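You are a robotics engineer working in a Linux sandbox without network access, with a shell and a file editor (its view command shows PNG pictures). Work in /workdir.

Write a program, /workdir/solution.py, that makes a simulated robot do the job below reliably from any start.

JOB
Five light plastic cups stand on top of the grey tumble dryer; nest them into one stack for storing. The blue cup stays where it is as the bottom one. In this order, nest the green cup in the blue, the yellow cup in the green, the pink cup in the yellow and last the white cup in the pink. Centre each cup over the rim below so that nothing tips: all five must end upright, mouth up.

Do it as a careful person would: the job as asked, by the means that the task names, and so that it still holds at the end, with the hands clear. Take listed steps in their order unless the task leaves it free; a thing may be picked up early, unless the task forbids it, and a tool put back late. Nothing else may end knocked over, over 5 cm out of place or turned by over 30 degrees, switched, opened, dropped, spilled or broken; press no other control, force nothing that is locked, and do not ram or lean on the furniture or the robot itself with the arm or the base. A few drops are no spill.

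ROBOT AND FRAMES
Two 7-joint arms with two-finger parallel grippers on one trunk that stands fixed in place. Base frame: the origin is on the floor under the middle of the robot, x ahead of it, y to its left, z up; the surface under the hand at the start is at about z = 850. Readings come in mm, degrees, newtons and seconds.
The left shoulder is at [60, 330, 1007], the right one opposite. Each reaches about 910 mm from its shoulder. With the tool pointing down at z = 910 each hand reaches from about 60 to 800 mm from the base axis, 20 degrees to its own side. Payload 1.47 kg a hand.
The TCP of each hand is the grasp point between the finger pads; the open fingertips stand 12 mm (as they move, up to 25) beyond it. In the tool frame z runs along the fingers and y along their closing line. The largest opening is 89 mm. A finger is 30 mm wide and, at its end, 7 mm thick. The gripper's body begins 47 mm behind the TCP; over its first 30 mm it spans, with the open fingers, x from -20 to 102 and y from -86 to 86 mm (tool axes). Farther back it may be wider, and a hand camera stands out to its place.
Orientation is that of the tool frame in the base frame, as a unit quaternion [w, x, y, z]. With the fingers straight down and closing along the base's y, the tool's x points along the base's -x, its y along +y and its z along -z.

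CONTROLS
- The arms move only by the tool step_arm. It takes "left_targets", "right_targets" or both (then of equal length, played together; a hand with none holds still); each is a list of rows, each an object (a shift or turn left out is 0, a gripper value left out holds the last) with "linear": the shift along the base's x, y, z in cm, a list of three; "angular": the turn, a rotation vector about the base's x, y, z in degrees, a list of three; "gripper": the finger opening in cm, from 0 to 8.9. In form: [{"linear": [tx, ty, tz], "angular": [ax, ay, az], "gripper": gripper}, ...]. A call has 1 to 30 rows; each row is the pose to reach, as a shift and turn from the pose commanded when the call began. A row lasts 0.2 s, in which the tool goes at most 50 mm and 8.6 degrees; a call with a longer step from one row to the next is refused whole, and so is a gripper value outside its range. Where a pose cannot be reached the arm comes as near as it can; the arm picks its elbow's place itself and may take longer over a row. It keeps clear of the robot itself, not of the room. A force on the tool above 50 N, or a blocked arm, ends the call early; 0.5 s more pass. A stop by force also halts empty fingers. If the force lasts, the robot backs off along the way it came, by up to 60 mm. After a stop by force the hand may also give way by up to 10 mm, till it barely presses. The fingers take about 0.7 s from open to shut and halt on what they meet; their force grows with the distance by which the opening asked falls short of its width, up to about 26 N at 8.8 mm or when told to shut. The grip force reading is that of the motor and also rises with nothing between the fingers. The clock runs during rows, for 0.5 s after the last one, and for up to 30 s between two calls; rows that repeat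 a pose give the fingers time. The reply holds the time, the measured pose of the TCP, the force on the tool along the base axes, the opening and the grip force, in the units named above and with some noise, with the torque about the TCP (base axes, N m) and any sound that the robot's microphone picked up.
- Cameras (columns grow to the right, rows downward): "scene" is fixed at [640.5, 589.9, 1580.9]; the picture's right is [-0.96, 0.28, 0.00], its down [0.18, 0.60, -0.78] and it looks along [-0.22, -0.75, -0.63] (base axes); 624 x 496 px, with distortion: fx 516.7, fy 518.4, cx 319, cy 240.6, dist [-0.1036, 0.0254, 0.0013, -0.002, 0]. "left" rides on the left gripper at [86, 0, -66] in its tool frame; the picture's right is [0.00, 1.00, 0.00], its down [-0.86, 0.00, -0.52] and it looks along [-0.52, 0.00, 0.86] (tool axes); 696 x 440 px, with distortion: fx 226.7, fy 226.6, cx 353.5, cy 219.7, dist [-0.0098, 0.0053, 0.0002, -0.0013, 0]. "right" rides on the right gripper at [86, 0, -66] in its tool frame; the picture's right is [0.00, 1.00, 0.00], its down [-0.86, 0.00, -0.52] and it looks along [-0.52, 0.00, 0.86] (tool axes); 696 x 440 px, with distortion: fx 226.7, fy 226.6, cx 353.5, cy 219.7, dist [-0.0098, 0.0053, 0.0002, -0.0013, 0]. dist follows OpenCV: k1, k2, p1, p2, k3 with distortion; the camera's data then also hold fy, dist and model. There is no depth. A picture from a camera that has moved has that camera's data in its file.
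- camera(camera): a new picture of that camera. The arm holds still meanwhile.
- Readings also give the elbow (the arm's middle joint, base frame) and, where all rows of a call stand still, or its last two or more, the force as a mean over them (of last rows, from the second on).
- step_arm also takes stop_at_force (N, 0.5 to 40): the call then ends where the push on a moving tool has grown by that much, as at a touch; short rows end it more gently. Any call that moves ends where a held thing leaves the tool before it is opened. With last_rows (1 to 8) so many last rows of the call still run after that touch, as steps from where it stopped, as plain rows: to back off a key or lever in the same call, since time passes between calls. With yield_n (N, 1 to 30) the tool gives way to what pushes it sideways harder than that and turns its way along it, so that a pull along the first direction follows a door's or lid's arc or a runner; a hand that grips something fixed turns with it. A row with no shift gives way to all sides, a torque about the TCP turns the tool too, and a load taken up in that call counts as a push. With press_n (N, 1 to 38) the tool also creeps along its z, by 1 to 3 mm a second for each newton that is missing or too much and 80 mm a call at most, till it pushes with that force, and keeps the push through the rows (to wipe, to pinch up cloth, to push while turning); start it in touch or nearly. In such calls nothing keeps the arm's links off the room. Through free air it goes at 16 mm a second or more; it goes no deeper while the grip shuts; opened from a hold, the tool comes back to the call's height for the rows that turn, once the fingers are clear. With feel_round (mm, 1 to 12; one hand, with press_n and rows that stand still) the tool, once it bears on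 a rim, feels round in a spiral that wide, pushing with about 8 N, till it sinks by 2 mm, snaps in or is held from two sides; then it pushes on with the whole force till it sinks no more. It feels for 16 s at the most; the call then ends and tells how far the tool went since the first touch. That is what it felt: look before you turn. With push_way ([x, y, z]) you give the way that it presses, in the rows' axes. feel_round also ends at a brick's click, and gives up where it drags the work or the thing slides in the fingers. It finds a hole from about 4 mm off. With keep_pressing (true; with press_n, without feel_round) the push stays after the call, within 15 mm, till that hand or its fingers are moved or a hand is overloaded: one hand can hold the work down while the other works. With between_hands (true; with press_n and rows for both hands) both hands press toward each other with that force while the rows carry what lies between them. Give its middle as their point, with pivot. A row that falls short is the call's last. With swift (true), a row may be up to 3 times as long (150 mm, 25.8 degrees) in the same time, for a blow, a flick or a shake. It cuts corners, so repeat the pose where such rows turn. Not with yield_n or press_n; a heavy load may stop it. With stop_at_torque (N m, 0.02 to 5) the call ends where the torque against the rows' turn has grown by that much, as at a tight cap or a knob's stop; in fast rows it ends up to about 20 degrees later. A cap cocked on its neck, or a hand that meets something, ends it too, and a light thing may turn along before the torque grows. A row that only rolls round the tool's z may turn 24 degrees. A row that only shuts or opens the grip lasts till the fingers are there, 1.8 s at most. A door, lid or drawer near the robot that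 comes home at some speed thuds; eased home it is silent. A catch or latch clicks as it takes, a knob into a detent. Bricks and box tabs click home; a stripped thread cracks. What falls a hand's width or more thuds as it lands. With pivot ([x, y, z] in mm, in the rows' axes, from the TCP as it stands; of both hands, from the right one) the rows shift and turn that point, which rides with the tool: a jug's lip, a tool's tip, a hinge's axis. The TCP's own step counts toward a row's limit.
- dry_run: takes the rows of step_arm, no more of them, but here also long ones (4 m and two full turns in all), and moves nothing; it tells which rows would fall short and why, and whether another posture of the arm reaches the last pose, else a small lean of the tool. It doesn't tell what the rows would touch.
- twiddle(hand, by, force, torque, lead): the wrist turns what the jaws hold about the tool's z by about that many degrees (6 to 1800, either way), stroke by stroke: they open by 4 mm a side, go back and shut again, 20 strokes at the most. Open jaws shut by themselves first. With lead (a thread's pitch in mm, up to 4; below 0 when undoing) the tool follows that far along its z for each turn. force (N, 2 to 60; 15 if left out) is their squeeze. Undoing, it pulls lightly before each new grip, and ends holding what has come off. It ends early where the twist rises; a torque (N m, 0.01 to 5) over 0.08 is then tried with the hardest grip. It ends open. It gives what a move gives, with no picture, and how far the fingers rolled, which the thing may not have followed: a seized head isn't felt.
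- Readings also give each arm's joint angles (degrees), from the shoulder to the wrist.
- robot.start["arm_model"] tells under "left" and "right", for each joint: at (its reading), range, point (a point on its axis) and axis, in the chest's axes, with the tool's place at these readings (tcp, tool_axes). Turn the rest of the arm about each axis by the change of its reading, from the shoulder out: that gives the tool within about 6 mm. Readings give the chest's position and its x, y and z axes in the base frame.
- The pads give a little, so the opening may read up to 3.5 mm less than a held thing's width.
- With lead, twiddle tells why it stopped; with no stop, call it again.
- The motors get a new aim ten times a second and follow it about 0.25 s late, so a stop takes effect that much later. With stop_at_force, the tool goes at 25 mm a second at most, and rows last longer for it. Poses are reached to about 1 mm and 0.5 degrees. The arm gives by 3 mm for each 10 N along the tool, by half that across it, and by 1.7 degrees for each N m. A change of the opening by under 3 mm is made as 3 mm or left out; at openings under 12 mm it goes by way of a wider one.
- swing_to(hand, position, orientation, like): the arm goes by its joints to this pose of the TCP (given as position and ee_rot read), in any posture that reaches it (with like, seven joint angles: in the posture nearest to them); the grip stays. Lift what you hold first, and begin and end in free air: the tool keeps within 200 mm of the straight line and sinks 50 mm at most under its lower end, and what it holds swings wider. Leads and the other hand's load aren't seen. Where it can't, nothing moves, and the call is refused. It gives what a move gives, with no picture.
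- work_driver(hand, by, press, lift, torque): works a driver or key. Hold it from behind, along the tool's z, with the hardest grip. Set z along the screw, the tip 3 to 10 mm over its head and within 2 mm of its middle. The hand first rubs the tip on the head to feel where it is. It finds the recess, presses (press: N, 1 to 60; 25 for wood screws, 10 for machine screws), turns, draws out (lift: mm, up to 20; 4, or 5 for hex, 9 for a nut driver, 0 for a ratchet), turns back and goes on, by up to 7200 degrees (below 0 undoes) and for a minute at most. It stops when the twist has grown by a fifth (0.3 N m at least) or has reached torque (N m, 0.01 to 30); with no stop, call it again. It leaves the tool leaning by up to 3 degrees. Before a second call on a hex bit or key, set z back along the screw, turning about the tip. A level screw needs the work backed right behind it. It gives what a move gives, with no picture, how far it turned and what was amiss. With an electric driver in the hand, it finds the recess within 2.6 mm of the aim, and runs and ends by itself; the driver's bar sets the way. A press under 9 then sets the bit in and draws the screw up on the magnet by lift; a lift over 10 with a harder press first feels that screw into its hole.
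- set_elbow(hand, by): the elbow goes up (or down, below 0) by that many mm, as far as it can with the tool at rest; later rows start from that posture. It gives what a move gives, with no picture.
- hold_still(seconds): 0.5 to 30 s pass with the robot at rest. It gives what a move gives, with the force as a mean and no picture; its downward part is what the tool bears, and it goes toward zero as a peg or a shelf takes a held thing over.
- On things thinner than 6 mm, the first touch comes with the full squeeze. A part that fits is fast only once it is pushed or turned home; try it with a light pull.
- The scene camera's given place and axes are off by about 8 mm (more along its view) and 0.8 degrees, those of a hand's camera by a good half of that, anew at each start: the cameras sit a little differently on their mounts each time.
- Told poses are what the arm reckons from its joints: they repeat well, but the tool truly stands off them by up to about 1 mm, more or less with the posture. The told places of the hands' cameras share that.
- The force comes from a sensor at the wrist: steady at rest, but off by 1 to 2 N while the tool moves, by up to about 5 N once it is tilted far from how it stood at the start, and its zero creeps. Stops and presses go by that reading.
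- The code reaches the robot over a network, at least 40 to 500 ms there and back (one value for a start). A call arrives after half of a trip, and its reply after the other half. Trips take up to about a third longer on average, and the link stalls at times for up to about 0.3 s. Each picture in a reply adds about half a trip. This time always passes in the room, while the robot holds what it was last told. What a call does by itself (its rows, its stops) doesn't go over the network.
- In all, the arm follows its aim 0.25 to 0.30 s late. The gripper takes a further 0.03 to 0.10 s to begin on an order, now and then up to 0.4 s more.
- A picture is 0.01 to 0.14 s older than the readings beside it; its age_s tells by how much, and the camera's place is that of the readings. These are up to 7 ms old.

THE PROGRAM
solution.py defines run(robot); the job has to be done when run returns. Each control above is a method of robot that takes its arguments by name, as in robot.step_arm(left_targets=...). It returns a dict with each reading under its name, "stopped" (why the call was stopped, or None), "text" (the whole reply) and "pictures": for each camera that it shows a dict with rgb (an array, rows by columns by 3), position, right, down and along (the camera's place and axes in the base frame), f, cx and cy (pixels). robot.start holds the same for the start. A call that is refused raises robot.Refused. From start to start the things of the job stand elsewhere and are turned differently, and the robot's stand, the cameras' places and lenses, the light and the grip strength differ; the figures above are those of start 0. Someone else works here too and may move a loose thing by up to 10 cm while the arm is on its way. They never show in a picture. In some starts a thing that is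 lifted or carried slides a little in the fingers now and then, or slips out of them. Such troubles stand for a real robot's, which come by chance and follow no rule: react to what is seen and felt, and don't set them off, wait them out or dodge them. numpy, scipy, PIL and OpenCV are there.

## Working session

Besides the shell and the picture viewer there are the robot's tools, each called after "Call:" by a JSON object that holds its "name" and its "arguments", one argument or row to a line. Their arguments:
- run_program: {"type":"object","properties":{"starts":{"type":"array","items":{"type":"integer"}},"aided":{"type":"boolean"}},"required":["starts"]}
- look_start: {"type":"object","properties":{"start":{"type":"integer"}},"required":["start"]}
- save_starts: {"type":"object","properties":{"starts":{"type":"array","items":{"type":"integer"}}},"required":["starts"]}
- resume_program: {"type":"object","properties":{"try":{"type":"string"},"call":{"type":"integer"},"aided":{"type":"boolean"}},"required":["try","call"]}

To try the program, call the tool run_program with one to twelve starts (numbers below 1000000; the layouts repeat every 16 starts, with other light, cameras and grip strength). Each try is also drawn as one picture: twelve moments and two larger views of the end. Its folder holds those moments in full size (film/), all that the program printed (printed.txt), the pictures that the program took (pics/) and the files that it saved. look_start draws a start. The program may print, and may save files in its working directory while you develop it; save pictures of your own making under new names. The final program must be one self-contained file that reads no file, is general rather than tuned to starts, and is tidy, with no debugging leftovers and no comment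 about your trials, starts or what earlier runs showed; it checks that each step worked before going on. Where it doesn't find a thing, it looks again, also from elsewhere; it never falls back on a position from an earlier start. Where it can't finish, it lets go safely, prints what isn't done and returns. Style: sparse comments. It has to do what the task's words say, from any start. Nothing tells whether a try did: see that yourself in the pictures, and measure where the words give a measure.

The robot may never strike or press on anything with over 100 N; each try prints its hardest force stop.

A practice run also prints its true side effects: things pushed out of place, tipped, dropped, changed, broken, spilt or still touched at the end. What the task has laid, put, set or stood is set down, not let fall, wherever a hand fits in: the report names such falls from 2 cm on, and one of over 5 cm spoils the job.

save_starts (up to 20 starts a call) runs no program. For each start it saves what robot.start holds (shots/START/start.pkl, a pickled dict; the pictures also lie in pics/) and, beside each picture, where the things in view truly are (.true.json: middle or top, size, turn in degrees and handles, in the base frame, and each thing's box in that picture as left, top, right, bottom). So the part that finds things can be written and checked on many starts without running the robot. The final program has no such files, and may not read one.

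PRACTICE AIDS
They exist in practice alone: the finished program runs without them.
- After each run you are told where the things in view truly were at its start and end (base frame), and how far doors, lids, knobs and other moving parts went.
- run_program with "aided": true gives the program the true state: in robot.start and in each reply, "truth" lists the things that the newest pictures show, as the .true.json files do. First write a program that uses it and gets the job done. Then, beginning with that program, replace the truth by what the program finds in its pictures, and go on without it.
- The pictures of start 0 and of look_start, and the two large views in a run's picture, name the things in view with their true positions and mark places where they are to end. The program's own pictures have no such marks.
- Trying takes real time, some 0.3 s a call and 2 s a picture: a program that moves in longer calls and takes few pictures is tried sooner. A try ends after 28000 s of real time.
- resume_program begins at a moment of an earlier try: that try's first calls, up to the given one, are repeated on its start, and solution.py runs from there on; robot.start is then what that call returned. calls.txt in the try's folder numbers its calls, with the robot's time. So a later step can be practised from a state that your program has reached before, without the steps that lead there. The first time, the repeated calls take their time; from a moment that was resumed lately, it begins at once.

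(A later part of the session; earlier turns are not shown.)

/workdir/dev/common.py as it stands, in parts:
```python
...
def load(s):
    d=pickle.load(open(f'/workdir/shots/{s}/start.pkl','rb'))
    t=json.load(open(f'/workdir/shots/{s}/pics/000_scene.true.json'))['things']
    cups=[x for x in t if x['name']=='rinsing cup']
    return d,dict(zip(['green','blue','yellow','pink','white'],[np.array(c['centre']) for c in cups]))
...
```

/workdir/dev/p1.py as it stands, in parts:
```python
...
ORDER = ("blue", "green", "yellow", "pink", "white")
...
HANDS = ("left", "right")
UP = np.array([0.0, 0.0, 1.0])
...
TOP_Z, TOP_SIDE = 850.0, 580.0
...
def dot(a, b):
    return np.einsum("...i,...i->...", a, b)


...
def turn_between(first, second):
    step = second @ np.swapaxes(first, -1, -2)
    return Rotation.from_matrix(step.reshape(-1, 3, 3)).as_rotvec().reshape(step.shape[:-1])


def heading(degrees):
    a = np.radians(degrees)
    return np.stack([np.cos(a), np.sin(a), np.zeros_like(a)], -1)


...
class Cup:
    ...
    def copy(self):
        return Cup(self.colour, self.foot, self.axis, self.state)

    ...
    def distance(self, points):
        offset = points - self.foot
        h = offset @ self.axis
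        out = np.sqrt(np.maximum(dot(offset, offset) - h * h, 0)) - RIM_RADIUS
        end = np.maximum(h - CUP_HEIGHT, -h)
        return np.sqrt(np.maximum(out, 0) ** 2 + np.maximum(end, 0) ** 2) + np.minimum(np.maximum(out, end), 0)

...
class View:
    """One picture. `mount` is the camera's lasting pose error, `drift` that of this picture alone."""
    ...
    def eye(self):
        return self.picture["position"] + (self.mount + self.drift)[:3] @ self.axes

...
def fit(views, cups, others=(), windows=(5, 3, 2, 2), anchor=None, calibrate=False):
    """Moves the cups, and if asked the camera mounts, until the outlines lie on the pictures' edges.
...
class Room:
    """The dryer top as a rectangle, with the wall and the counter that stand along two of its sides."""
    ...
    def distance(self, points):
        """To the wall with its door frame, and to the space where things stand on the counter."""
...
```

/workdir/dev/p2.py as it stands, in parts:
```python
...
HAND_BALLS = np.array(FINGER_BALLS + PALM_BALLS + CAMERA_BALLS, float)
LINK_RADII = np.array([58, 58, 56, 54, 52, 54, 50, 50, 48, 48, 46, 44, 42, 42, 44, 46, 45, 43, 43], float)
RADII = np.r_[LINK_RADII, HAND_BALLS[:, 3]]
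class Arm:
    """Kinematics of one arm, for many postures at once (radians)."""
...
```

```bash
cd /workdir && cat dev/p2.py && cat dev/probe_head.py && cat dev/common.py && cat dev/t_start.py && cat solution.py | tail -60
```

```text
# ---------------------------------------------------------------- arms

def mirrored(balls):
    return [[x, side * y, z, r] for x, y, z, r in balls for side in ((1, -1) if y else (1,))]


# Balls (x, y, z, radius) that cover the open hand, in the tool frame.
FINGER_BALLS = mirrored([[8, 49, 7, 9], [-8, 49, 7, 9], [8, 51, -10, 10], [-8, 51, -10, 10], [0, 53, -28, 17],
                         [0, 66, -47, 14], [0, 76, -65, 12], [0, 62, -76, 12]])
PALM_BALLS = mirrored([[3, 32, -68, 27], [3, 0, -68, 27], [0, 20, -105, 37], [0, 15, -138, 39], [0, 0, -170, 44],
                       [-44, 0, -92, 20], [-44, 0, -110, 20]])
CAMERA_BALLS = [[95, 0, -81, 22], [62, 0, -103, 13]]
HAND_BALLS = np.array(FINGER_BALLS + PALM_BALLS + CAMERA_BALLS, float)
LINK_RADII = np.array([58, 58, 56, 54, 52, 54, 50, 50, 48, 48, 46, 44, 42, 42, 44, 46, 45, 43, 43], float)
RADII = np.r_[LINK_RADII, HAND_BALLS[:, 3]]


class Arm:
    """Kinematics of one arm, for many postures at once (radians)."""

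    def __init__(self, model, reading):
        chest, origin = np.array(reading["chest axes"], float), np.array(reading["chest position"], float)
        self.points = np.array(model["point"]) @ chest + origin
        self.axes = unit(np.array(model["axis"]) @ chest)
        self.tcp = np.array(model["tcp"]) @ chest + origin
        self.tool = Rotation.from_matrix((np.array(model["tool_axes"]) @ chest).T).as_matrix()
        self.zero = np.radians(model["at"])
        self.low, self.high = np.radians(model["range"]).T
        self.shoulder = self.points[0]
        self.outward = np.sign(self.shoulder[1])

    def frames(self, q):
        turns = turn((q - self.zero)[..., None] * self.axes)
        rotation, shift = np.tile(np.eye(3), (len(q), 1, 1)), np.zeros((len(q), 3))
        points, axes = np.empty((len(q), 7, 3)), np.empty((len(q), 7, 3))
        for i in range(7):
            points[:, i], axes[:, i] = rotation @ self.points[i] + shift, rotation @ self.axes[i]
            rotation = rotation @ turns[:, i]
            shift = points[:, i] - rotation @ self.points[i]
        return points, axes, rotation @ self.tcp + shift, rotation @ self.tool

    def reach(self, q, position, rotation):
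        """The least joint motion to nearby poses, as the controller makes it, and what is left of the way."""
        for last in (False, False, True):
            frames = points, axes, tcp, tool = self.frames(q)
            error = np.hstack([position - tcp, 300 * turn_between(tool, rotation)])
            if last:
                return q, frames, np.linalg.norm(error, axis=1)
            columns = np.concatenate([np.cross(axes, tcp[:, None] - points), 300 * axes], -1)
            gram = np.swapaxes(columns, 1, 2) @ columns + 25 * np.eye(6)
            change = (columns @ np.linalg.solve(gram, error[..., None]))[..., 0]
            q = q + change / np.maximum(1, np.abs(change).max(1, keepdims=True) / 0.4)

    def balls(self, frames):
        points, axes, tcp, tool = frames
        shoulder, upper, elbow, wrist, flange = (points[:, i] for i in (0, 2, 3, 4, 6))
        up = unit(upper - shoulder)
        fore = axes[:, 4] * np.sign(dot(axes[:, 4], wrist - elbow))[:, None]
        knee = wrist - fore * dot(wrist - elbow, fore)[:, None]
        back = -tool[:, :, 2]
        heel = flange + back * dot(wrist - flange, back)[:, None]
        a2, a4, a6 = (self.outward * axes[:, i] for i in (1, 3, 5))
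        links = [shoulder, shoulder - 95 * a2, shoulder - 85 * a2 + 95 * up, shoulder + 160 * up, shoulder + 230 * up,
                 elbow, elbow + 72 * a4, elbow + 75 * a4 + 50 * fore, (elbow + knee) / 2 + 42 * a4 + 65 * fore,
                 knee + 85 * fore, knee + 135 * fore, knee + 185 * fore, wrist - 110 * fore + 32 * a6,
                 wrist - 55 * fore + 60 * a6, wrist + 62 * a6, wrist, heel, (heel + flange) / 2,
                 (wrist + heel) / 2 - 15 * back]
        hand = tcp[:, None] + HAND_BALLS[:, :3] @ np.swapaxes(tool, 1, 2)
        return np.concatenate([np.stack(links, 1), hand], 1)

import numpy as np, pickle
from scipy.spatial.transform import Rotation as Rot
def rot(q): return Rot.from_quat([q[1],q[2],q[3],q[0]])
z=lambda v:np.array([0,0,v])
class P:
    def __init__(s,robot):
        s.robot=robot
        s.cmd={h:(np.array(robot.start[h+'_position']),rot(robot.start[h+'_ee_rot'])) for h in('left','right')}
    def move(s,h,p,R=None,g=None,step=40,hold=0,say=True,**kw):
        p0,R0=s.cmd[h]; p=np.array(p,float); R=R0 if R is None else R
        rv=(R*R0.inv()).as_rotvec(degrees=True)
        n=max(1,int(np.ceil(max(np.linalg.norm(p-p0)/step,np.linalg.norm(rv)/8))))
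        rows=[{'linear':list((p-p0)*k/n/10),'angular':list(rv*k/n)} for k in list(range(1,n+1))+[n]*hold]
        if g is not None:
            for r in rows: r['gripper']=g/10
        r=s.robot.step_arm(**{h+'_targets':rows},**kw); s.r=r
        s.cmd[h]=(p,R) if not r['stopped'] else (np.array(r[h+'_position']),R)
        if say: print(h,p,g,'->',r['t'],r[h+'_position'],r[h+'_wrist_force'],r[h+'_grip_width'],r[h+'_grasp_force'],(r['stopped'] or '')[:60],r[h+'_joint angles'])
        return r
    def cups(s,*idx):
        T=[t for t in s.r['truth'] if t['name']=='rinsing cup']
        print('    ',[(T[i]['centre'],T[i]['yaw'],T[i]['tilt']) for i in idx if i<len(T)])
def tool(az,tilt):
    # camera on top
    return Rot.from_euler('z',az,degrees=True)*Rot.from_euler('y',-tilt,degrees=True)*Rot.from_euler('x',180,degrees=True)
def quat(R):
    q=R.as_quat(); return [float(q[3]),float(q[0]),float(q[1]),float(q[2])]
def swing(a,h,p,R,like=None):
    kw={} if like is None else {'like':like}
    r=a.robot.swing_to(hand=h,position=[float(v) for v in p],orientation=quat(R),**kw); a.r=r
    a.cmd[h]=(np.array(p,float),R); print('swing',r['t'],r[h+'_position'],r[h+'_joint angles'],r['stopped'])
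def snap(a,c,name):
    r=a.robot.camera(camera=c)
    pickle.dump((r['pictures'][c],{k:v for k,v in a.r.items() if k!='pictures'},a.robot.start['arm_model']),open(name+'.pkl','wb'))
import pickle, json, numpy as np, cv2
def load(s):
    d=pickle.load(open(f'/workdir/shots/{s}/start.pkl','rb'))
    t=json.load(open(f'/workdir/shots/{s}/pics/000_scene.true.json'))['things']
    cups=[x for x in t if x['name']=='rinsing cup']
    return d,dict(zip(['green','blue','yellow','pink','white'],[np.array(c['centre']) for c in cups]))
def proj(c,P):
    R=np.array([c['right'],c['down'],c['along']]);q=(P-c['position'])@R.T
    z=np.maximum(q[...,2],1e-3);x=q[...,0]/z;y=q[...,1]/z
    k1,k2,p1,p2,k3=c['dist'];r2=np.minimum(x*x+y*y,9)
    g=1+k1*r2+k2*r2*r2+k3*r2**3
    return np.stack([c['cx']+c['f']*(x*g+2*p1*x*y+p2*(r2+2*x*x)),c['cy']+c['fy']*(y*g+p1*(r2+2*y*y)+2*p2*x*y)],-1)
def ortho(c,z=850,res=3):
    xs=np.arange(1300,100,-res);ys=np.arange(700,-700,-res)
    X,Y=np.meshgrid(xs,ys,indexing='ij')
    uv=proj(c,np.stack([X,Y,np.full(X.shape,z)],-1)).astype(np.float32)
    return cv2.remap(c['rgb'],uv[...,0],uv[...,1],cv2.INTER_LINEAR)
import sys,time; sys.path.insert(0,'/workdir/dev')
from common import *
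exec(open('/workdir/dev/p1.py').read()+open('/workdir/dev/p2.py').read())
np.set_printoptions(precision=1,suppress=True,linewidth=200)
ims=[]
for s in map(int,sys.argv[1:]):
    t0=time.time()
    r,t=load(s);M=r['arm_model']
    A=[Arm(M[h],r) for h in HANDS]
    B=np.vstack([a.balls(a.frames(np.radians([r[h+'_joint angles']])))[0] for a,h in zip(A,HANDS)]);Rr=np.r_[RADII,RADII]
    V=[]
    for n,p in r['pictures'].items():
        k=np.linalg.norm(B-p['position'],axis=1)>Rr+8
        V.append(View(n,p,np.zeros(6),B[k],Rr[k]))
    pl=grid((250,-520),(1050,520),8).reshape(-1,3)
    cups=[]
    for c in ORDER[:4]:
        cups+=guesses(V,c,pl,margin=10,count=1)
    fit(V,cups,windows=(14,10,7,5,3,2),calibrate=True)
    t1=time.time()
    room=Room(V,cups)
    t2=time.time()
    w,sh=best_of(V,guesses(V,'white',room.places(5),cups),cups); cups.append(w)
    fit(V,cups,windows=(3,2,2),calibrate=True)
    print(s,round(sh,2),'room',np.array([room.half[k%4]+room.centre@room.ways[k%4] for k in range(room.wall,room.wall+4)]),round(room.angle+90*room.wall,1),(room.counter-room.wall)%4,np.diff([t0,t1,t2,time.time()]))
    im=ortho(r['pictures']['scene'],res=4)[...,::-1].copy()
    for k in range(4):
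        for P in room.side(k,0.): cv2.circle(im,(int((700-P[1])/4),int((1300-P[0])/4)),1,(0,0,255) if k==room.wall else (255,0,0) if k==room.counter else (0,255,0),-1)
    ims.append(im)
if len(ims)==16: cv2.imwrite('/tmp/v.png',np.vstack([np.hstack(ims[i:i+4]) for i in (0,4,8,12)]))
import numpy as np, pickle
from scipy.spatial.transform import Rotation as Rot
def rot(q): return Rot.from_quat([q[1],q[2],q[3],q[0]])
z=lambda v:np.array([0,0,v])
class P:
    def __init__(s,robot):
        s.robot=robot
        s.cmd={h:(np.array(robot.start[h+'_position']),rot(robot.start[h+'_ee_rot'])) for h in('left','right')}
    def move(s,h,p,R=None,g=None,step=40,hold=0,say=True,**kw):
        p0,R0=s.cmd[h]; p=np.array(p,float); R=R0 if R is None else R
        rv=(R*R0.inv()).as_rotvec(degrees=True)
        n=max(1,int(np.ceil(max(np.linalg.norm(p-p0)/step,np.linalg.norm(rv)/8))))
        rows=[{'linear':list((p-p0)*k/n/10),'angular':list(rv*k/n)} for k in list(range(1,n+1))+[n]*hold]
        if g is not None:
            for r in rows: r['gripper']=g/10
        r=s.robot.step_arm(**{h+'_targets':rows},**kw); s.r=r
        s.cmd[h]=(p,R) if not r['stopped'] else (np.array(r[h+'_position']),R)
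        if say: print(h,p,g,'->',r['t'],r[h+'_position'],r[h+'_wrist_force'],r[h+'_grip_width'],r[h+'_grasp_force'],(r['stopped'] or '')[:60],r[h+'_joint angles'])
        return r
    def cups(s,*idx):
        T=[t for t in s.r['truth'] if t['name']=='rinsing cup']
        print('    ',[(T[i]['centre'],T[i]['yaw'],T[i]['tilt']) for i in idx if i<len(T)])
def tool(az,tilt):
    # camera on top
    return Rot.from_euler('z',az,degrees=True)*Rot.from_euler('y',-tilt,degrees=True)*Rot.from_euler('x',180,degrees=True)
def quat(R):
    q=R.as_quat(); return [float(q[3]),float(q[0]),float(q[1]),float(q[2])]
def swing(a,h,p,R,like=None):
    kw={} if like is None else {'like':like}
    r=a.robot.swing_to(hand=h,position=[float(v) for v in p],orientation=quat(R),**kw); a.r=r
    a.cmd[h]=(np.array(p,float),R); print('swing',r['t'],r[h+'_position'],r[h+'_joint angles'],r['stopped'])
def snap(a,c,name):
    r=a.robot.camera(camera=c)
    pickle.dump((r['pictures'][c],{k:v for k,v in a.r.items() if k!='pictures'},a.robot.start['arm_model']),open(name+'.pkl','wb'))
def run(robot):
    a=P(robot); m=a.move
    m('right',[300,-200,1330],tool(180,0))
    m('right',[330,-150,1330],tool(260,0))
    m('right',[330,-150,1330],Rot.from_euler('x',45,degrees=True)*tool(260,0))
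    m('left',[400,330,1150],tool(-90,0));m('left',[400,330,1150],tool(0,0))
    i=0
    for p,R in (([420,330,1050],tool(0,0)),([620,200,1080],tool(-15,30)),([750,50,1060],tool(-22,60)),([620,0,1060],tool(-70,45))):
        m('left',p,R); snap(a,'scene',f's{i}'); snap(a,'right',f'r{i}'); i+=1
    for by in (-60,-60):
        a.r=robot.set_elbow(hand='left',by=by); print(a.r['left_joint angles'],a.r['left_elbow'],a.r['text'][-200:]); snap(a,'scene',f's{i}'); snap(a,'right',f'r{i}'); i+=1
```

View /workdir/start0/pics/000_scene.png

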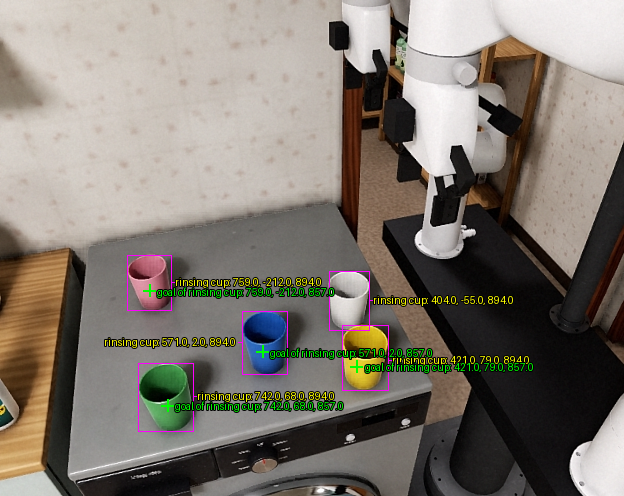

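View /workdir/runs/004_start0/film.png

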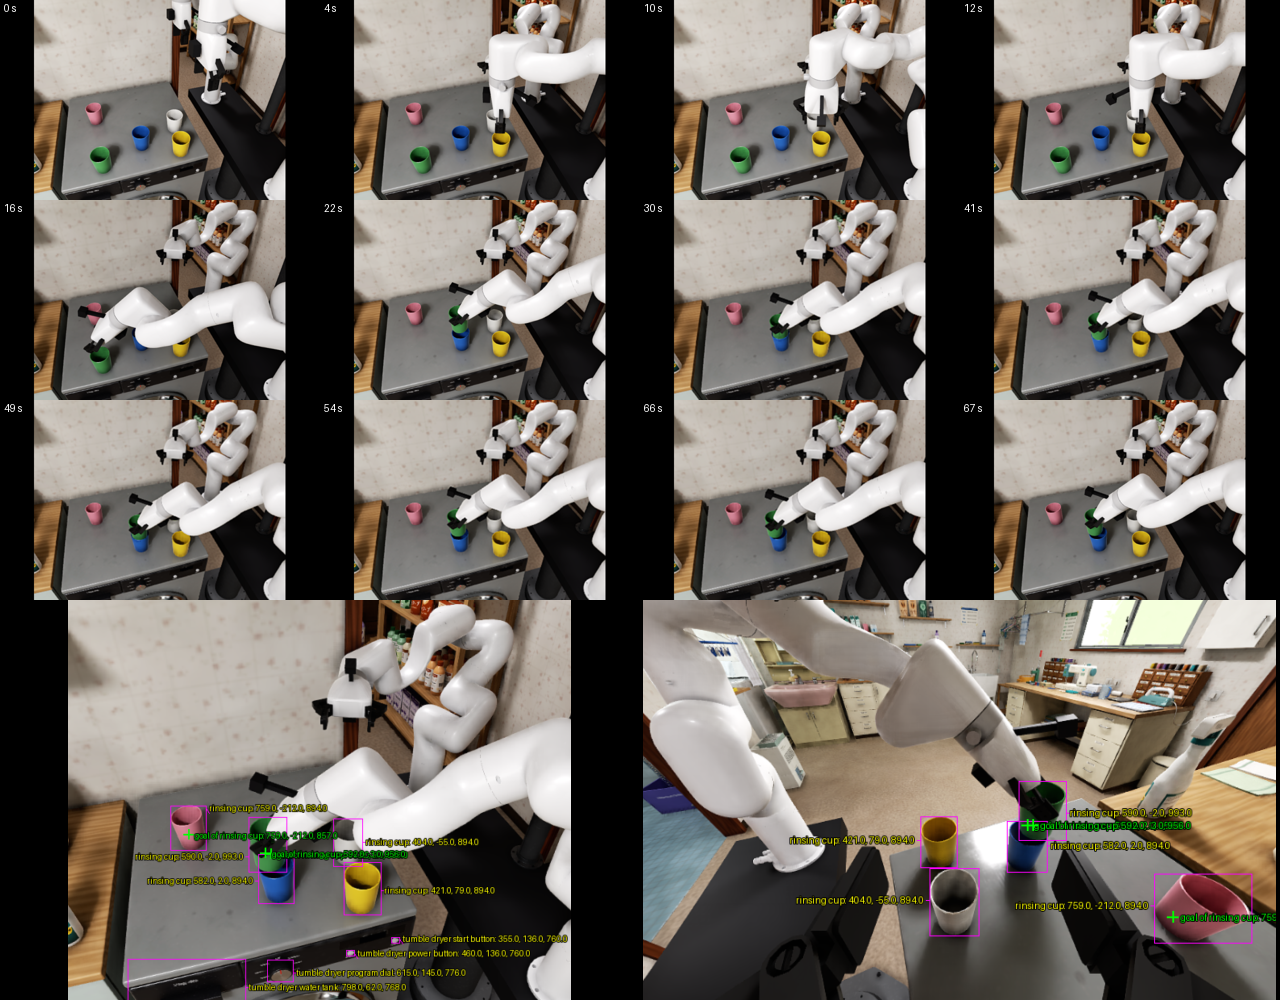

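```bash
cd /workdir && python3 dev/t_start.py $(seq 0 15); python3 - <<'E'
import sys; sys.path.insert(0,'dev')
from common import *
np.set_printoptions(precision=1,suppress=True,linewidth=200)
for s in range(16):
    r,t=load(s)
    print(s,r['left_position'],r['right_position'],[ (k[0],v[:2].astype(int).tolist()) for k,v in t.items()])
r,t=load(0)
print({k:v for k,v in r['arm_model']['left'].items()})
print(r.keys())
E
```

```text
0 0.88 room [ 436.5  907.9  137.  -312.2] 269.8 1 [0.6 0.4 1.5]
1 0.92 room [1083.9  255.7 -510.5  338.3] -0.1 1 [0.6 0.3 1.4]
2 0.87 room [ 797.4  760.7 -223.4 -161.7] 315.4 1 [0.5 0.4 1.4]
3 0.92 room [ 785.5  758.4 -214.5 -164.5] 314.8 1 [0.5 0.3 1.5]
4 0.86 room [ 392.8  954.6  179.5 -359.8] 270.2 1 [0.3 0.3 1.5]
5 0.91 room [ 438.6  911.   133.4 -314.9] 270.0 1 [0.3 0.3 1.5]
6 0.78 room [1082.6  265.6 -507.   329.3] -0.3 1 [0.4 0.3 1.5]
7 0.79 room [ 783.6  759.7 -210.9 -167.1] 314.5 1 [0.4 0.4 1.5]
8 0.9 room [ 738.4  805.9 -170.4 -214.4] 315.1 1 [0.4 0.4 1.4]
9 0.91 room [ 437.1  957.6  133.4 -361.6] 270.1 1 [0.3 0.3 1.5]
10 0.78 room [ 439.6 1009.1  136.9 -414.6] 269.9 1 [0.3 0.3 1.6]
11 0.83 room [ 442.   912.3  132.6 -314.5] 269.8 1 [0.4 0.3 1.6]
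12 0.88 room [ 781.6  755.1 -212.1 -164.8] 314.8 1 [0.4 0.4 1.5]
13 0.85 room [1089.5  160.1 -510.7  434.7] 0.0 1 [0.4 0.4 1.5]
14 0.84 room [ 887.2  755.5 -319.6 -164.5] 314.9 1 [0.4 0.4 1.4]
15 0.88 room [ 834.1  803.2 -264.  -211.5] 315.0 1 [0.5 0.4 1.4]
0 [372.3, 121.5, 1242.8] [336.8, -199.9, 1237.1] [('g', [742, 68]), ('b', [571, 2]), ('y', [421, 79]), ('p', [759, -212]), ('w', [404, -55])]
1 [364.0, 144.8, 1231.6] [350.0, -174.7, 1209.8] [('g', [658, 221]), ('b', [684, 3]), ('y', [630, -286]), ('p', [785, 189]), ('w', [738, -277])]
2 [334.3, 622.0, 1156.5] [356.8, -162.0, 1253.0] [('g', [681, 286]), ('b', [538, 45]), ('y', [354, -24]), ('p', [678, -43]), ('w', [617, -168])]
3 [332.5, 207.4, 1217.8] [373.4, -117.6, 1207.0] [('g', [699, 295]), ('b', [631, 17]), ('y', [492, 24]), ('p', [828, 15]), ('w', [531, -107])]
4 [365.2, 140.9, 1219.2] [364.3, -144.1, 1184.2] [('g', [642, 111]), ('b', [556, -12]), ('y', [496, 121]), ('p', [804, -180]), ('w', [506, -160])]
5 [378.3, 99.8, 1218.7] [317.7, -228.8, 1205.0] [('g', [798, 74]), ('b', [550, -71]), ('y', [410, 31]), ('p', [832, -342]), ('w', [472, -267])]
6 [366.2, 136.6, 1188.3] [363.6, -145.3, 1214.3] [('g', [556, 144]), ('b', [736, 100]), ('y', [576, -226]), ('p', [843, 210]), ('w', [834, -118])]
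7 [326.4, 216.3, 1215.1] [372.6, -120.1, 1150.8] [('g', [530, 168]), ('b', [596, 33]), ('y', [443, 66]), ('p', [785, 192]), ('w', [651, -292])]
8 [339.7, 194.5, 1212.2] [371.4, -123.8, 1167.0] [('g', [540, 246]), ('b', [629, -5]), ('y', [388, 4]), ('p', [883, -26]), ('w', [532, -161])]
9 [374.2, 116.7, 1237.4] [358.2, -159.2, 1211.3] [('g', [780, 61]), ('b', [650, -39]), ('y', [489, 20]), ('p', [825, -94]), ('w', [472, -295])]
10 [375.7, 110.5, 1224.6] [365.7, -140.7, 1209.5] [('g', [778, 88]), ('b', [715, -35]), ('y', [597, 36]), ('p', [905, -109]), ('w', [694, -197])]
11 [379.8, 92.4, 1221.9] [325.7, -217.2, 1256.8] [('g', [798, 18]), ('b', [654, -86]), ('y', [575, 35]), ('p', [814, -213]), ('w', [377, -345])]
12 [359.5, 156.4, 1158.9] [358.2, -158.0, 1174.8] [('g', [542, 139]), ('b', [626, 1]), ('y', [371, -29]), ('p', [824, 78]), ('w', [530, -197])]
13 [365.1, 143.1, 1157.0] [356.7, -161.1, 1206.1] [('g', [639, 49]), ('b', [747, -87]), ('y', [588, -214]), ('p', [815, 125]), ('w', [822, -261])]
14 [352.9, 169.9, 1182.6] [354.7, -166.5, 1190.3] [('g', [713, 184]), ('b', [630, -15]), ('y', [489, -99]), ('p', [769, 19]), ('w', [678, -179])]
15 [345.7, 184.2, 1211.1] [352.3, -172.2, 1203.0] [('g', [725, 223]), ('b', [676, -37]), ('y', [496, -45]), ('p', [834, -62]), ('w', [631, -242])]
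{'at': [44.69, -10.12, -8.97, 80.94, -1.67, 109.05, -144.63], 'range': [[-175.0, 175.0], [-116.0, 118.0], [-175.0, 175.0], [-3.0, 181.0], [-175.0, 175.0], [-95.0, 178.0], [-175.0, 175.0]], 'point': [[60.0, 330.0, 0.0], [60.0, 330.0, 0.0], [23.4, 366.2, 288.4], [65.4, 336.1, 297.6], [310.2, 165.4, 482.6], [310.2, 165.4, 482.6], [372.3, 121.5, 385.6]], 'axis': [[0.0, 0.0, -1.0], [0.7033, 0.7109, 0.0], [0.125, -0.1236, -0.9844], [0.5856, 0.8101, -0.0274], [-0.7712, 0.5465, -0.3265], [0.5781, 0.816, 0.0002], [-0.0002, -0.0001, 1.0]], 'slides': [False, False, False, False, False, False, False], 'tcp': [372.3, 121.5, 235.8], 'tool_axes': [[-1.0, -0.0009, -0.0002], [-0.0009, 1.0, 0.0001], [0.0002, 0.0001, -1.0]]}
dict_keys(['stopped', 'text', 't', 'left_position', 'left_ee_rot', 'left_wrist_force', 'left_moment', 'left_grip_width', 'left_grasp_force', 'left_joint angles', 'left_elbow', 'right_position', 'right_ee_rot', 'right_wrist_force', 'right_moment', 'right_grip_width', 'right_grasp_force', 'right_joint angles', 'right_elbow', 'chest position', 'chest axes', 'pictures', 'arm_model'])
```

```bash
cd /workdir && python3 - <<'E'
s=open('dev/p2.py').read()
i=s.index("    def reach(self")
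j=s.index("    def balls(self")
s=s[:i]+'''    @staticmethod
    def columns(frames):
        points, axes, tcp, _ = frames
        return np.concatenate([np.cross(axes, tcp[:, None] - points), 300 * axes], -1)

    def reach(self, q, position, rotation):
        """The least joint motion to nearby poses, as the controller makes it, and what is left of the way."""
        for last in (False, False, True):
            frames = self.frames(q)
            error = np.hstack([position - frames[2], 300 * turn_between(frames[3], rotation)])
            if last:
                return q, frames, np.linalg.norm(error, axis=1)
            columns = self.columns(frames)
            gram = np.swapaxes(columns, 1, 2) @ columns + 25 * np.eye(6)
            change = (columns @ np.linalg.solve(gram, error[..., None]))[..., 0]
            q = q + change / np.maximum(1, np.abs(change).max(1, keepdims=True) / 0.4)

    def swivel(self, q, amount):
        """Postures that leave the tool in place and swing the elbow inward, by that much joint travel."""
        frames = points, axes, tcp, tool = self.frames(q)
        idle = np.linalg.svd(self.columns(frames))[0][..., 6]
        elbow = np.sum(idle[:, :3, None] * np.cross(axes[:, :3], points[:, 3:4] - points[:, :3]), axis=1)
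        inward = self.outward * np.cross(points[:, 4] - points[:, 0], points[:, 3] - points[:, 0])
        return self.reach(q + idle * (np.sign(dot(elbow, inward)) * amount)[:, None], tcp, tool)[0]

'''+s[j:]
s=s.replace("RADII = np.r_[LINK_RADII, HAND_BALLS[:, 3]]\n",'''RADII = np.r_[LINK_RADII, HAND_BALLS[:, 3]]
LOAD_HEIGHTS, LOAD_RADII = np.array([[24.0], [62.0]]), np.array([39.0, 45.0])


def tool_axes(pose):
    """A pose is x, y, z, azimuth, tilt, roll. Untilted, the fingers point down, the camera toward the azimuth."""
    angles = pose.reshape(-1, 6)[:, [3, 5, 4]] * [1, 1, -1]
    axes = Rotation.from_euler("ZXY", angles, degrees=True).as_matrix() * [1, -1, -1]
    return axes.reshape(pose.shape[:-1] + (3, 3))


def pose_of(position, axes, near):
    azimuth, roll, tilt = Rotation.from_matrix(axes * [1, -1, -1]).as_euler("ZXY", degrees=True) * [1, 1, -1]
    return np.r_[position, near + (azimuth - near + 180) % 360 - 180, tilt, roll]


def shifted(pose, up=0.0, back=0.0):
    pose = pose.copy()
    pose[..., :3] += np.multiply.outer(up, UP) - np.asarray(back)[..., None] * heading(pose[..., 3])
    return pose


def steps_between(start, goal, mm, degrees):
    way = goal - start
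    return np.maximum(np.linalg.norm(way[..., :3], axis=-1) / mm, np.linalg.norm(way[..., 3:], axis=-1) / degrees)
''')
s=s.rstrip('\n')+'''


class Rehearsal:
    """Plays many variants of a motion on the arm's model. `risk` prices the nearness of obstacles and
    limits, `effort` the joint travel, and `margin` is the smallest gap met."""

    WANTED = np.array([45, 40, 28, 70, 30, 25, 25, 4.0])

    def __init__(self, hand, other, room, count):
        self.arm, self.room, self.other = hand.arm, room, other.balls
        self.q, self.pose = np.tile(hand.q, (count, 1)), np.tile(hand.pose, (count, 1))
        self.risk, self.effort, self.margin = np.zeros(count), np.zeros(count), np.full(count, np.inf)
        self.path = []

    def gaps(self, q, frames, miss, cups, load):
        points, _, tcp, tool = frames
        balls, radii = self.arm.balls(frames), RADII
        if load is not None:
            balls = np.concatenate([balls, tcp[:, None] + load @ np.swapaxes(tool, 1, 2)], 1)
            radii = np.r_[radii, LOAD_RADII]
        moving, moving_radii = balls[:, 3:], radii[3:]
        to_cups = np.min([cup.distance(moving) for cup in cups] + [np.full(moving.shape[:2], 500)], axis=0)
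        to_other = (cdist(moving.reshape(-1, 3), self.other) - RADII).min(1).reshape(len(q), -1)
        to_self = np.linalg.norm(balls[:, len(LINK_RADII):, None] - balls[:, None, [0, 3, 5]], axis=-1).min(2) - 56
        return np.stack([(self.room.distance(balls) - radii).min(1),
                         (moving[..., 2] - TOP_Z - moving_radii).min(1),
                         (to_cups - moving_radii).min(1),
                         (to_other - moving_radii).min(1),
                         (to_self - radii[len(LINK_RADII):]).min(1),
                         self.arm.span - np.linalg.norm(points[:, 4] - points[:, 0], axis=1),
                         np.degrees(np.minimum(q - self.arm.low, self.arm.high - q)).min(1),
                         5 - miss], 1)

    def record(self, postures, cups, load=None):
        gaps = np.array([self.gaps(q, frames, miss, cups, load) for q, frames, miss in postures])
        lack = (np.maximum(self.WANTED - gaps, 0) / 10) ** 2 + 2 * np.maximum(6 - gaps[..., :1], 0) / 8
        self.risk += np.sum(lack.max(0) + lack.mean(0), axis=1) + 10 * np.maximum(-gaps.min((0, 2)), 0)
        self.margin = np.minimum(self.margin, gaps.min((0, 2)))
        self.last = gaps.min(0)
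        for q, _, _ in postures:
            self.effort += np.linalg.norm(q - self.q, axis=1)
            self.q = q

    def swivel(self, amount, cups):
        q, postures, count = self.q, [], 1 + int(np.abs(amount).max() / 0.25)
        for _ in range(count):
            q = self.arm.swivel(q, amount / count)
            postures.append((q, self.arm.frames(q), np.zeros(len(q))))
        self.record(postures, cups)

    def go(self, goal, cups, load=None):
        goal = np.broadcast_to(goal, self.pose.shape)
        q, postures, count = self.q, [], 1 + int(steps_between(self.pose, goal, 45, 12).max())
        for share in np.arange(1, count + 1) / count:
            pose = self.pose + share * (goal - self.pose)
            postures.append(self.arm.reach(q, pose[:, :3], tool_axes(pose)))
            q = postures[-1][0]
        self.record(postures, cups, load)
        self.pose = goal
        self.path.append(goal)

    def go_round(self, goal, share, shift, cups, load=None):
        """To the goal by way of a raised point, that share along the line and shifted from it."""
        via = self.pose + share * (goal - self.pose)
        via[:, 2] = np.maximum(self.pose[:, 2], goal[..., 2])
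        via[:, :shift.shape[1]] += shift
        self.go(via, cups, load)
        self.go(goal, cups, load)


def search(play, mean, spread, count=90, rounds=5):
    """Cross-entropy search for the numbers whose rehearsal costs least. Returns them with that rehearsal."""
    random = np.random.default_rng(0)
    best = mean = np.array(mean, float)
    spread = np.array(spread, float)
    for _ in range(rounds):
        trials = mean + spread * random.normal(size=(count, len(mean)))
        trials[0], trials[1] = best, mean
        rehearsal = play(trials)
        elite = trials[np.argsort(rehearsal.risk + 0.4 * rehearsal.effort)[:count // 8]]
        best, mean, spread = elite[0], elite.mean(0), 0.3 * spread + 0.7 * elite.std(0)
    return best, play(best[None])
'''
s=s.replace('''        self.shoulder = self.points[0]
''','''        self.shoulder = self.points[0]
        self.span = np.linalg.norm(self.points[[3, 4]] - self.points[[0, 3]], axis=1).sum() - 3
''')
s=s.replace("lack = (np.maximum(self.WANTED - gaps, 0) / 10) ** 2 + 2 * np.maximum(6 - gaps[..., :1], 0) / 8","lack = (np.maximum(self.WANTED - gaps, 0) / 10) ** 2")
open('dev/p2.py','w').write(s)
s=open('dev/p1.py').read()
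s=s.replace("from scipy.spatial.transform import Rotation","from scipy.spatial.distance import cdist\nfrom scipy.spatial.transform import Rotation")
open('dev/p1.py','w').write(s)
E
cat > dev/mkrooms.py <<'E'
import sys; sys.path.insert(0,'/workdir/dev')
from common import *
exec(open('/workdir/dev/p1.py').read()+open('/workdir/dev/p2.py').read())
out={}
for s in range(16):
    r,t=load(s);M=r['arm_model']
    A=[Arm(M[h],r) for h in HANDS]
    B=np.vstack([a.balls(a.frames(np.radians([r[h+'_joint angles']])))[0] for a,h in zip(A,HANDS)]);Rr=np.r_[RADII,RADII]
    V=[]
    for n,p in r['pictures'].items():
        k=np.linalg.norm(B-p['position'],axis=1)>Rr+8
        V.append(View(n,p,np.zeros(6),B[k],Rr[k]))
    cups=[Cup(c,t[c]*[1,1,0]+[0,0,850]) for c in ORDER]
    fit(V,cups,windows=(14,10,7,5,3,2),calibrate=True)
    out[s]=Room(V,cups).__dict__
    print(s,r['pictures']['scene']['position'],r['left_joint angles'],r['right_joint angles'],A[0].span)
pickle.dump(out,open('/workdir/dev/rooms.pkl','wb'))
E
python3 dev/mkrooms.py
```

```text
0 [ 640.5  589.9 1580.9] [44.7, -10.1, -9.0, 80.9, -1.7, 109.0, -144.6] [76.3, -29.6, -29.7, 93.1, -15.3, 112.3, -136.1] 645.8390206148524
1 [ 674.9 -627.  1658.5] [71.2, -17.8, -28.9, 87.5, -9.0, 108.1, -139.5] [68.4, -25.8, -26.2, 97.5, -11.5, 105.5, -138.8] 645.8429343937829
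2 [ 837.7  654.4 1741.9] [-28.0, -13.1, -15.7, 98.9, -3.4, 93.7, 136.2] [72.1, -18.6, -29.7, 83.8, -9.8, 112.2, -140.0] 645.7359920845564
3 [ 997.6  630.1 1492.3] [51.5, -28.2, -16.5, 99.7, -8.2, 107.4, -145.5] [52.2, -13.8, -14.3, 90.8, -3.5, 102.4, -142.5] 645.8805649551634
4 [ 785.2  608.6 1554.1] [65.7, -17.7, -25.0, 90.5, -7.6, 105.5, -140.3] [65.8, -21.8, -24.8, 100.0, -9.0, 99.7, -138.7] 645.8531426103511
5 [ 750.3  719.4 1974.9] [40.9, -9.3, -4.2, 84.7, -0.8, 104.6, -143.4] [68.2, -37.4, -24.8, 104.9, -15.7, 109.2, -137.2] 645.7793712376101
6 [ 302.6 -632.8 1585.9] [67.8, -20.5, -26.1, 98.0, -8.9, 100.3, -138.7] [65.3, -19.0, -24.7, 92.4, -8.0, 104.8, -140.2] 645.8178839462098
7 [ 904.2  561.4 1706.8] [73.0, -34.8, -27.3, 100.8, -16.2, 110.1, -135.7] [57.8, -18.6, -18.7, 104.4, -5.9, 93.3, -140.3] 645.798658499798
8 [ 980.5  441.7 1709. ] [57.0, -27.2, -19.5, 99.5, -9.2, 106.2, -143.1] [55.5, -18.0, -17.0, 101.2, -5.2, 96.1, -141.3] 645.823437148521
9 [ 798.6  490.3 1574.9] [35.8, -9.9, -1.3, 81.9, -0.2, 107.9, -145.5] [68.0, -22.3, -26.3, 95.1, -10.0, 105.0, -139.3] 645.8990518008836
10 [ 710.7  454.7 1681.3] [44.2, -10.4, -7.8, 84.7, -1.4, 105.6, -143.8] [61.4, -18.1, -21.8, 93.1, -6.8, 103.7, -141.1] 645.820350913246
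11 [ 652.4  386.1 1692.1] [33.8, -7.9, 2.4, 82.7, 0.3, 105.1, -143.8] [74.4, -30.1, -28.0, 89.8, -15.3, 116.4, -137.3] 645.8679430609179
12 [ 794.3  529.9 1708.6] [63.6, -25.4, -23.7, 107.1, -10.0, 96.4, -139.1] [66.3, -25.1, -25.3, 103.8, -10.6, 99.1, -138.5] 645.7268393469342
13 [ 737.1  608.2 1529.3] [57.0, -22.2, -18.8, 106.1, -7.1, 94.9, -141.1] [65.7, -22.9, -24.8, 96.7, -9.7, 104.1, -139.7] 645.8304031442169
14 [ 903.7  481.1 1598.7] [64.2, -26.5, -23.9, 103.6, -10.6, 100.7, -139.4] [66.3, -25.5, -25.2, 101.2, -10.8, 101.9, -138.9] 645.9420251349527
15 [1042.4  480.3 1546.8] [68.3, -27.4, -26.1, 98.3, -12.2, 106.4, -138.7] [66.1, -25.4, -25.0, 98.9, -10.7, 104.1, -139.3] 645.8295509361535
```

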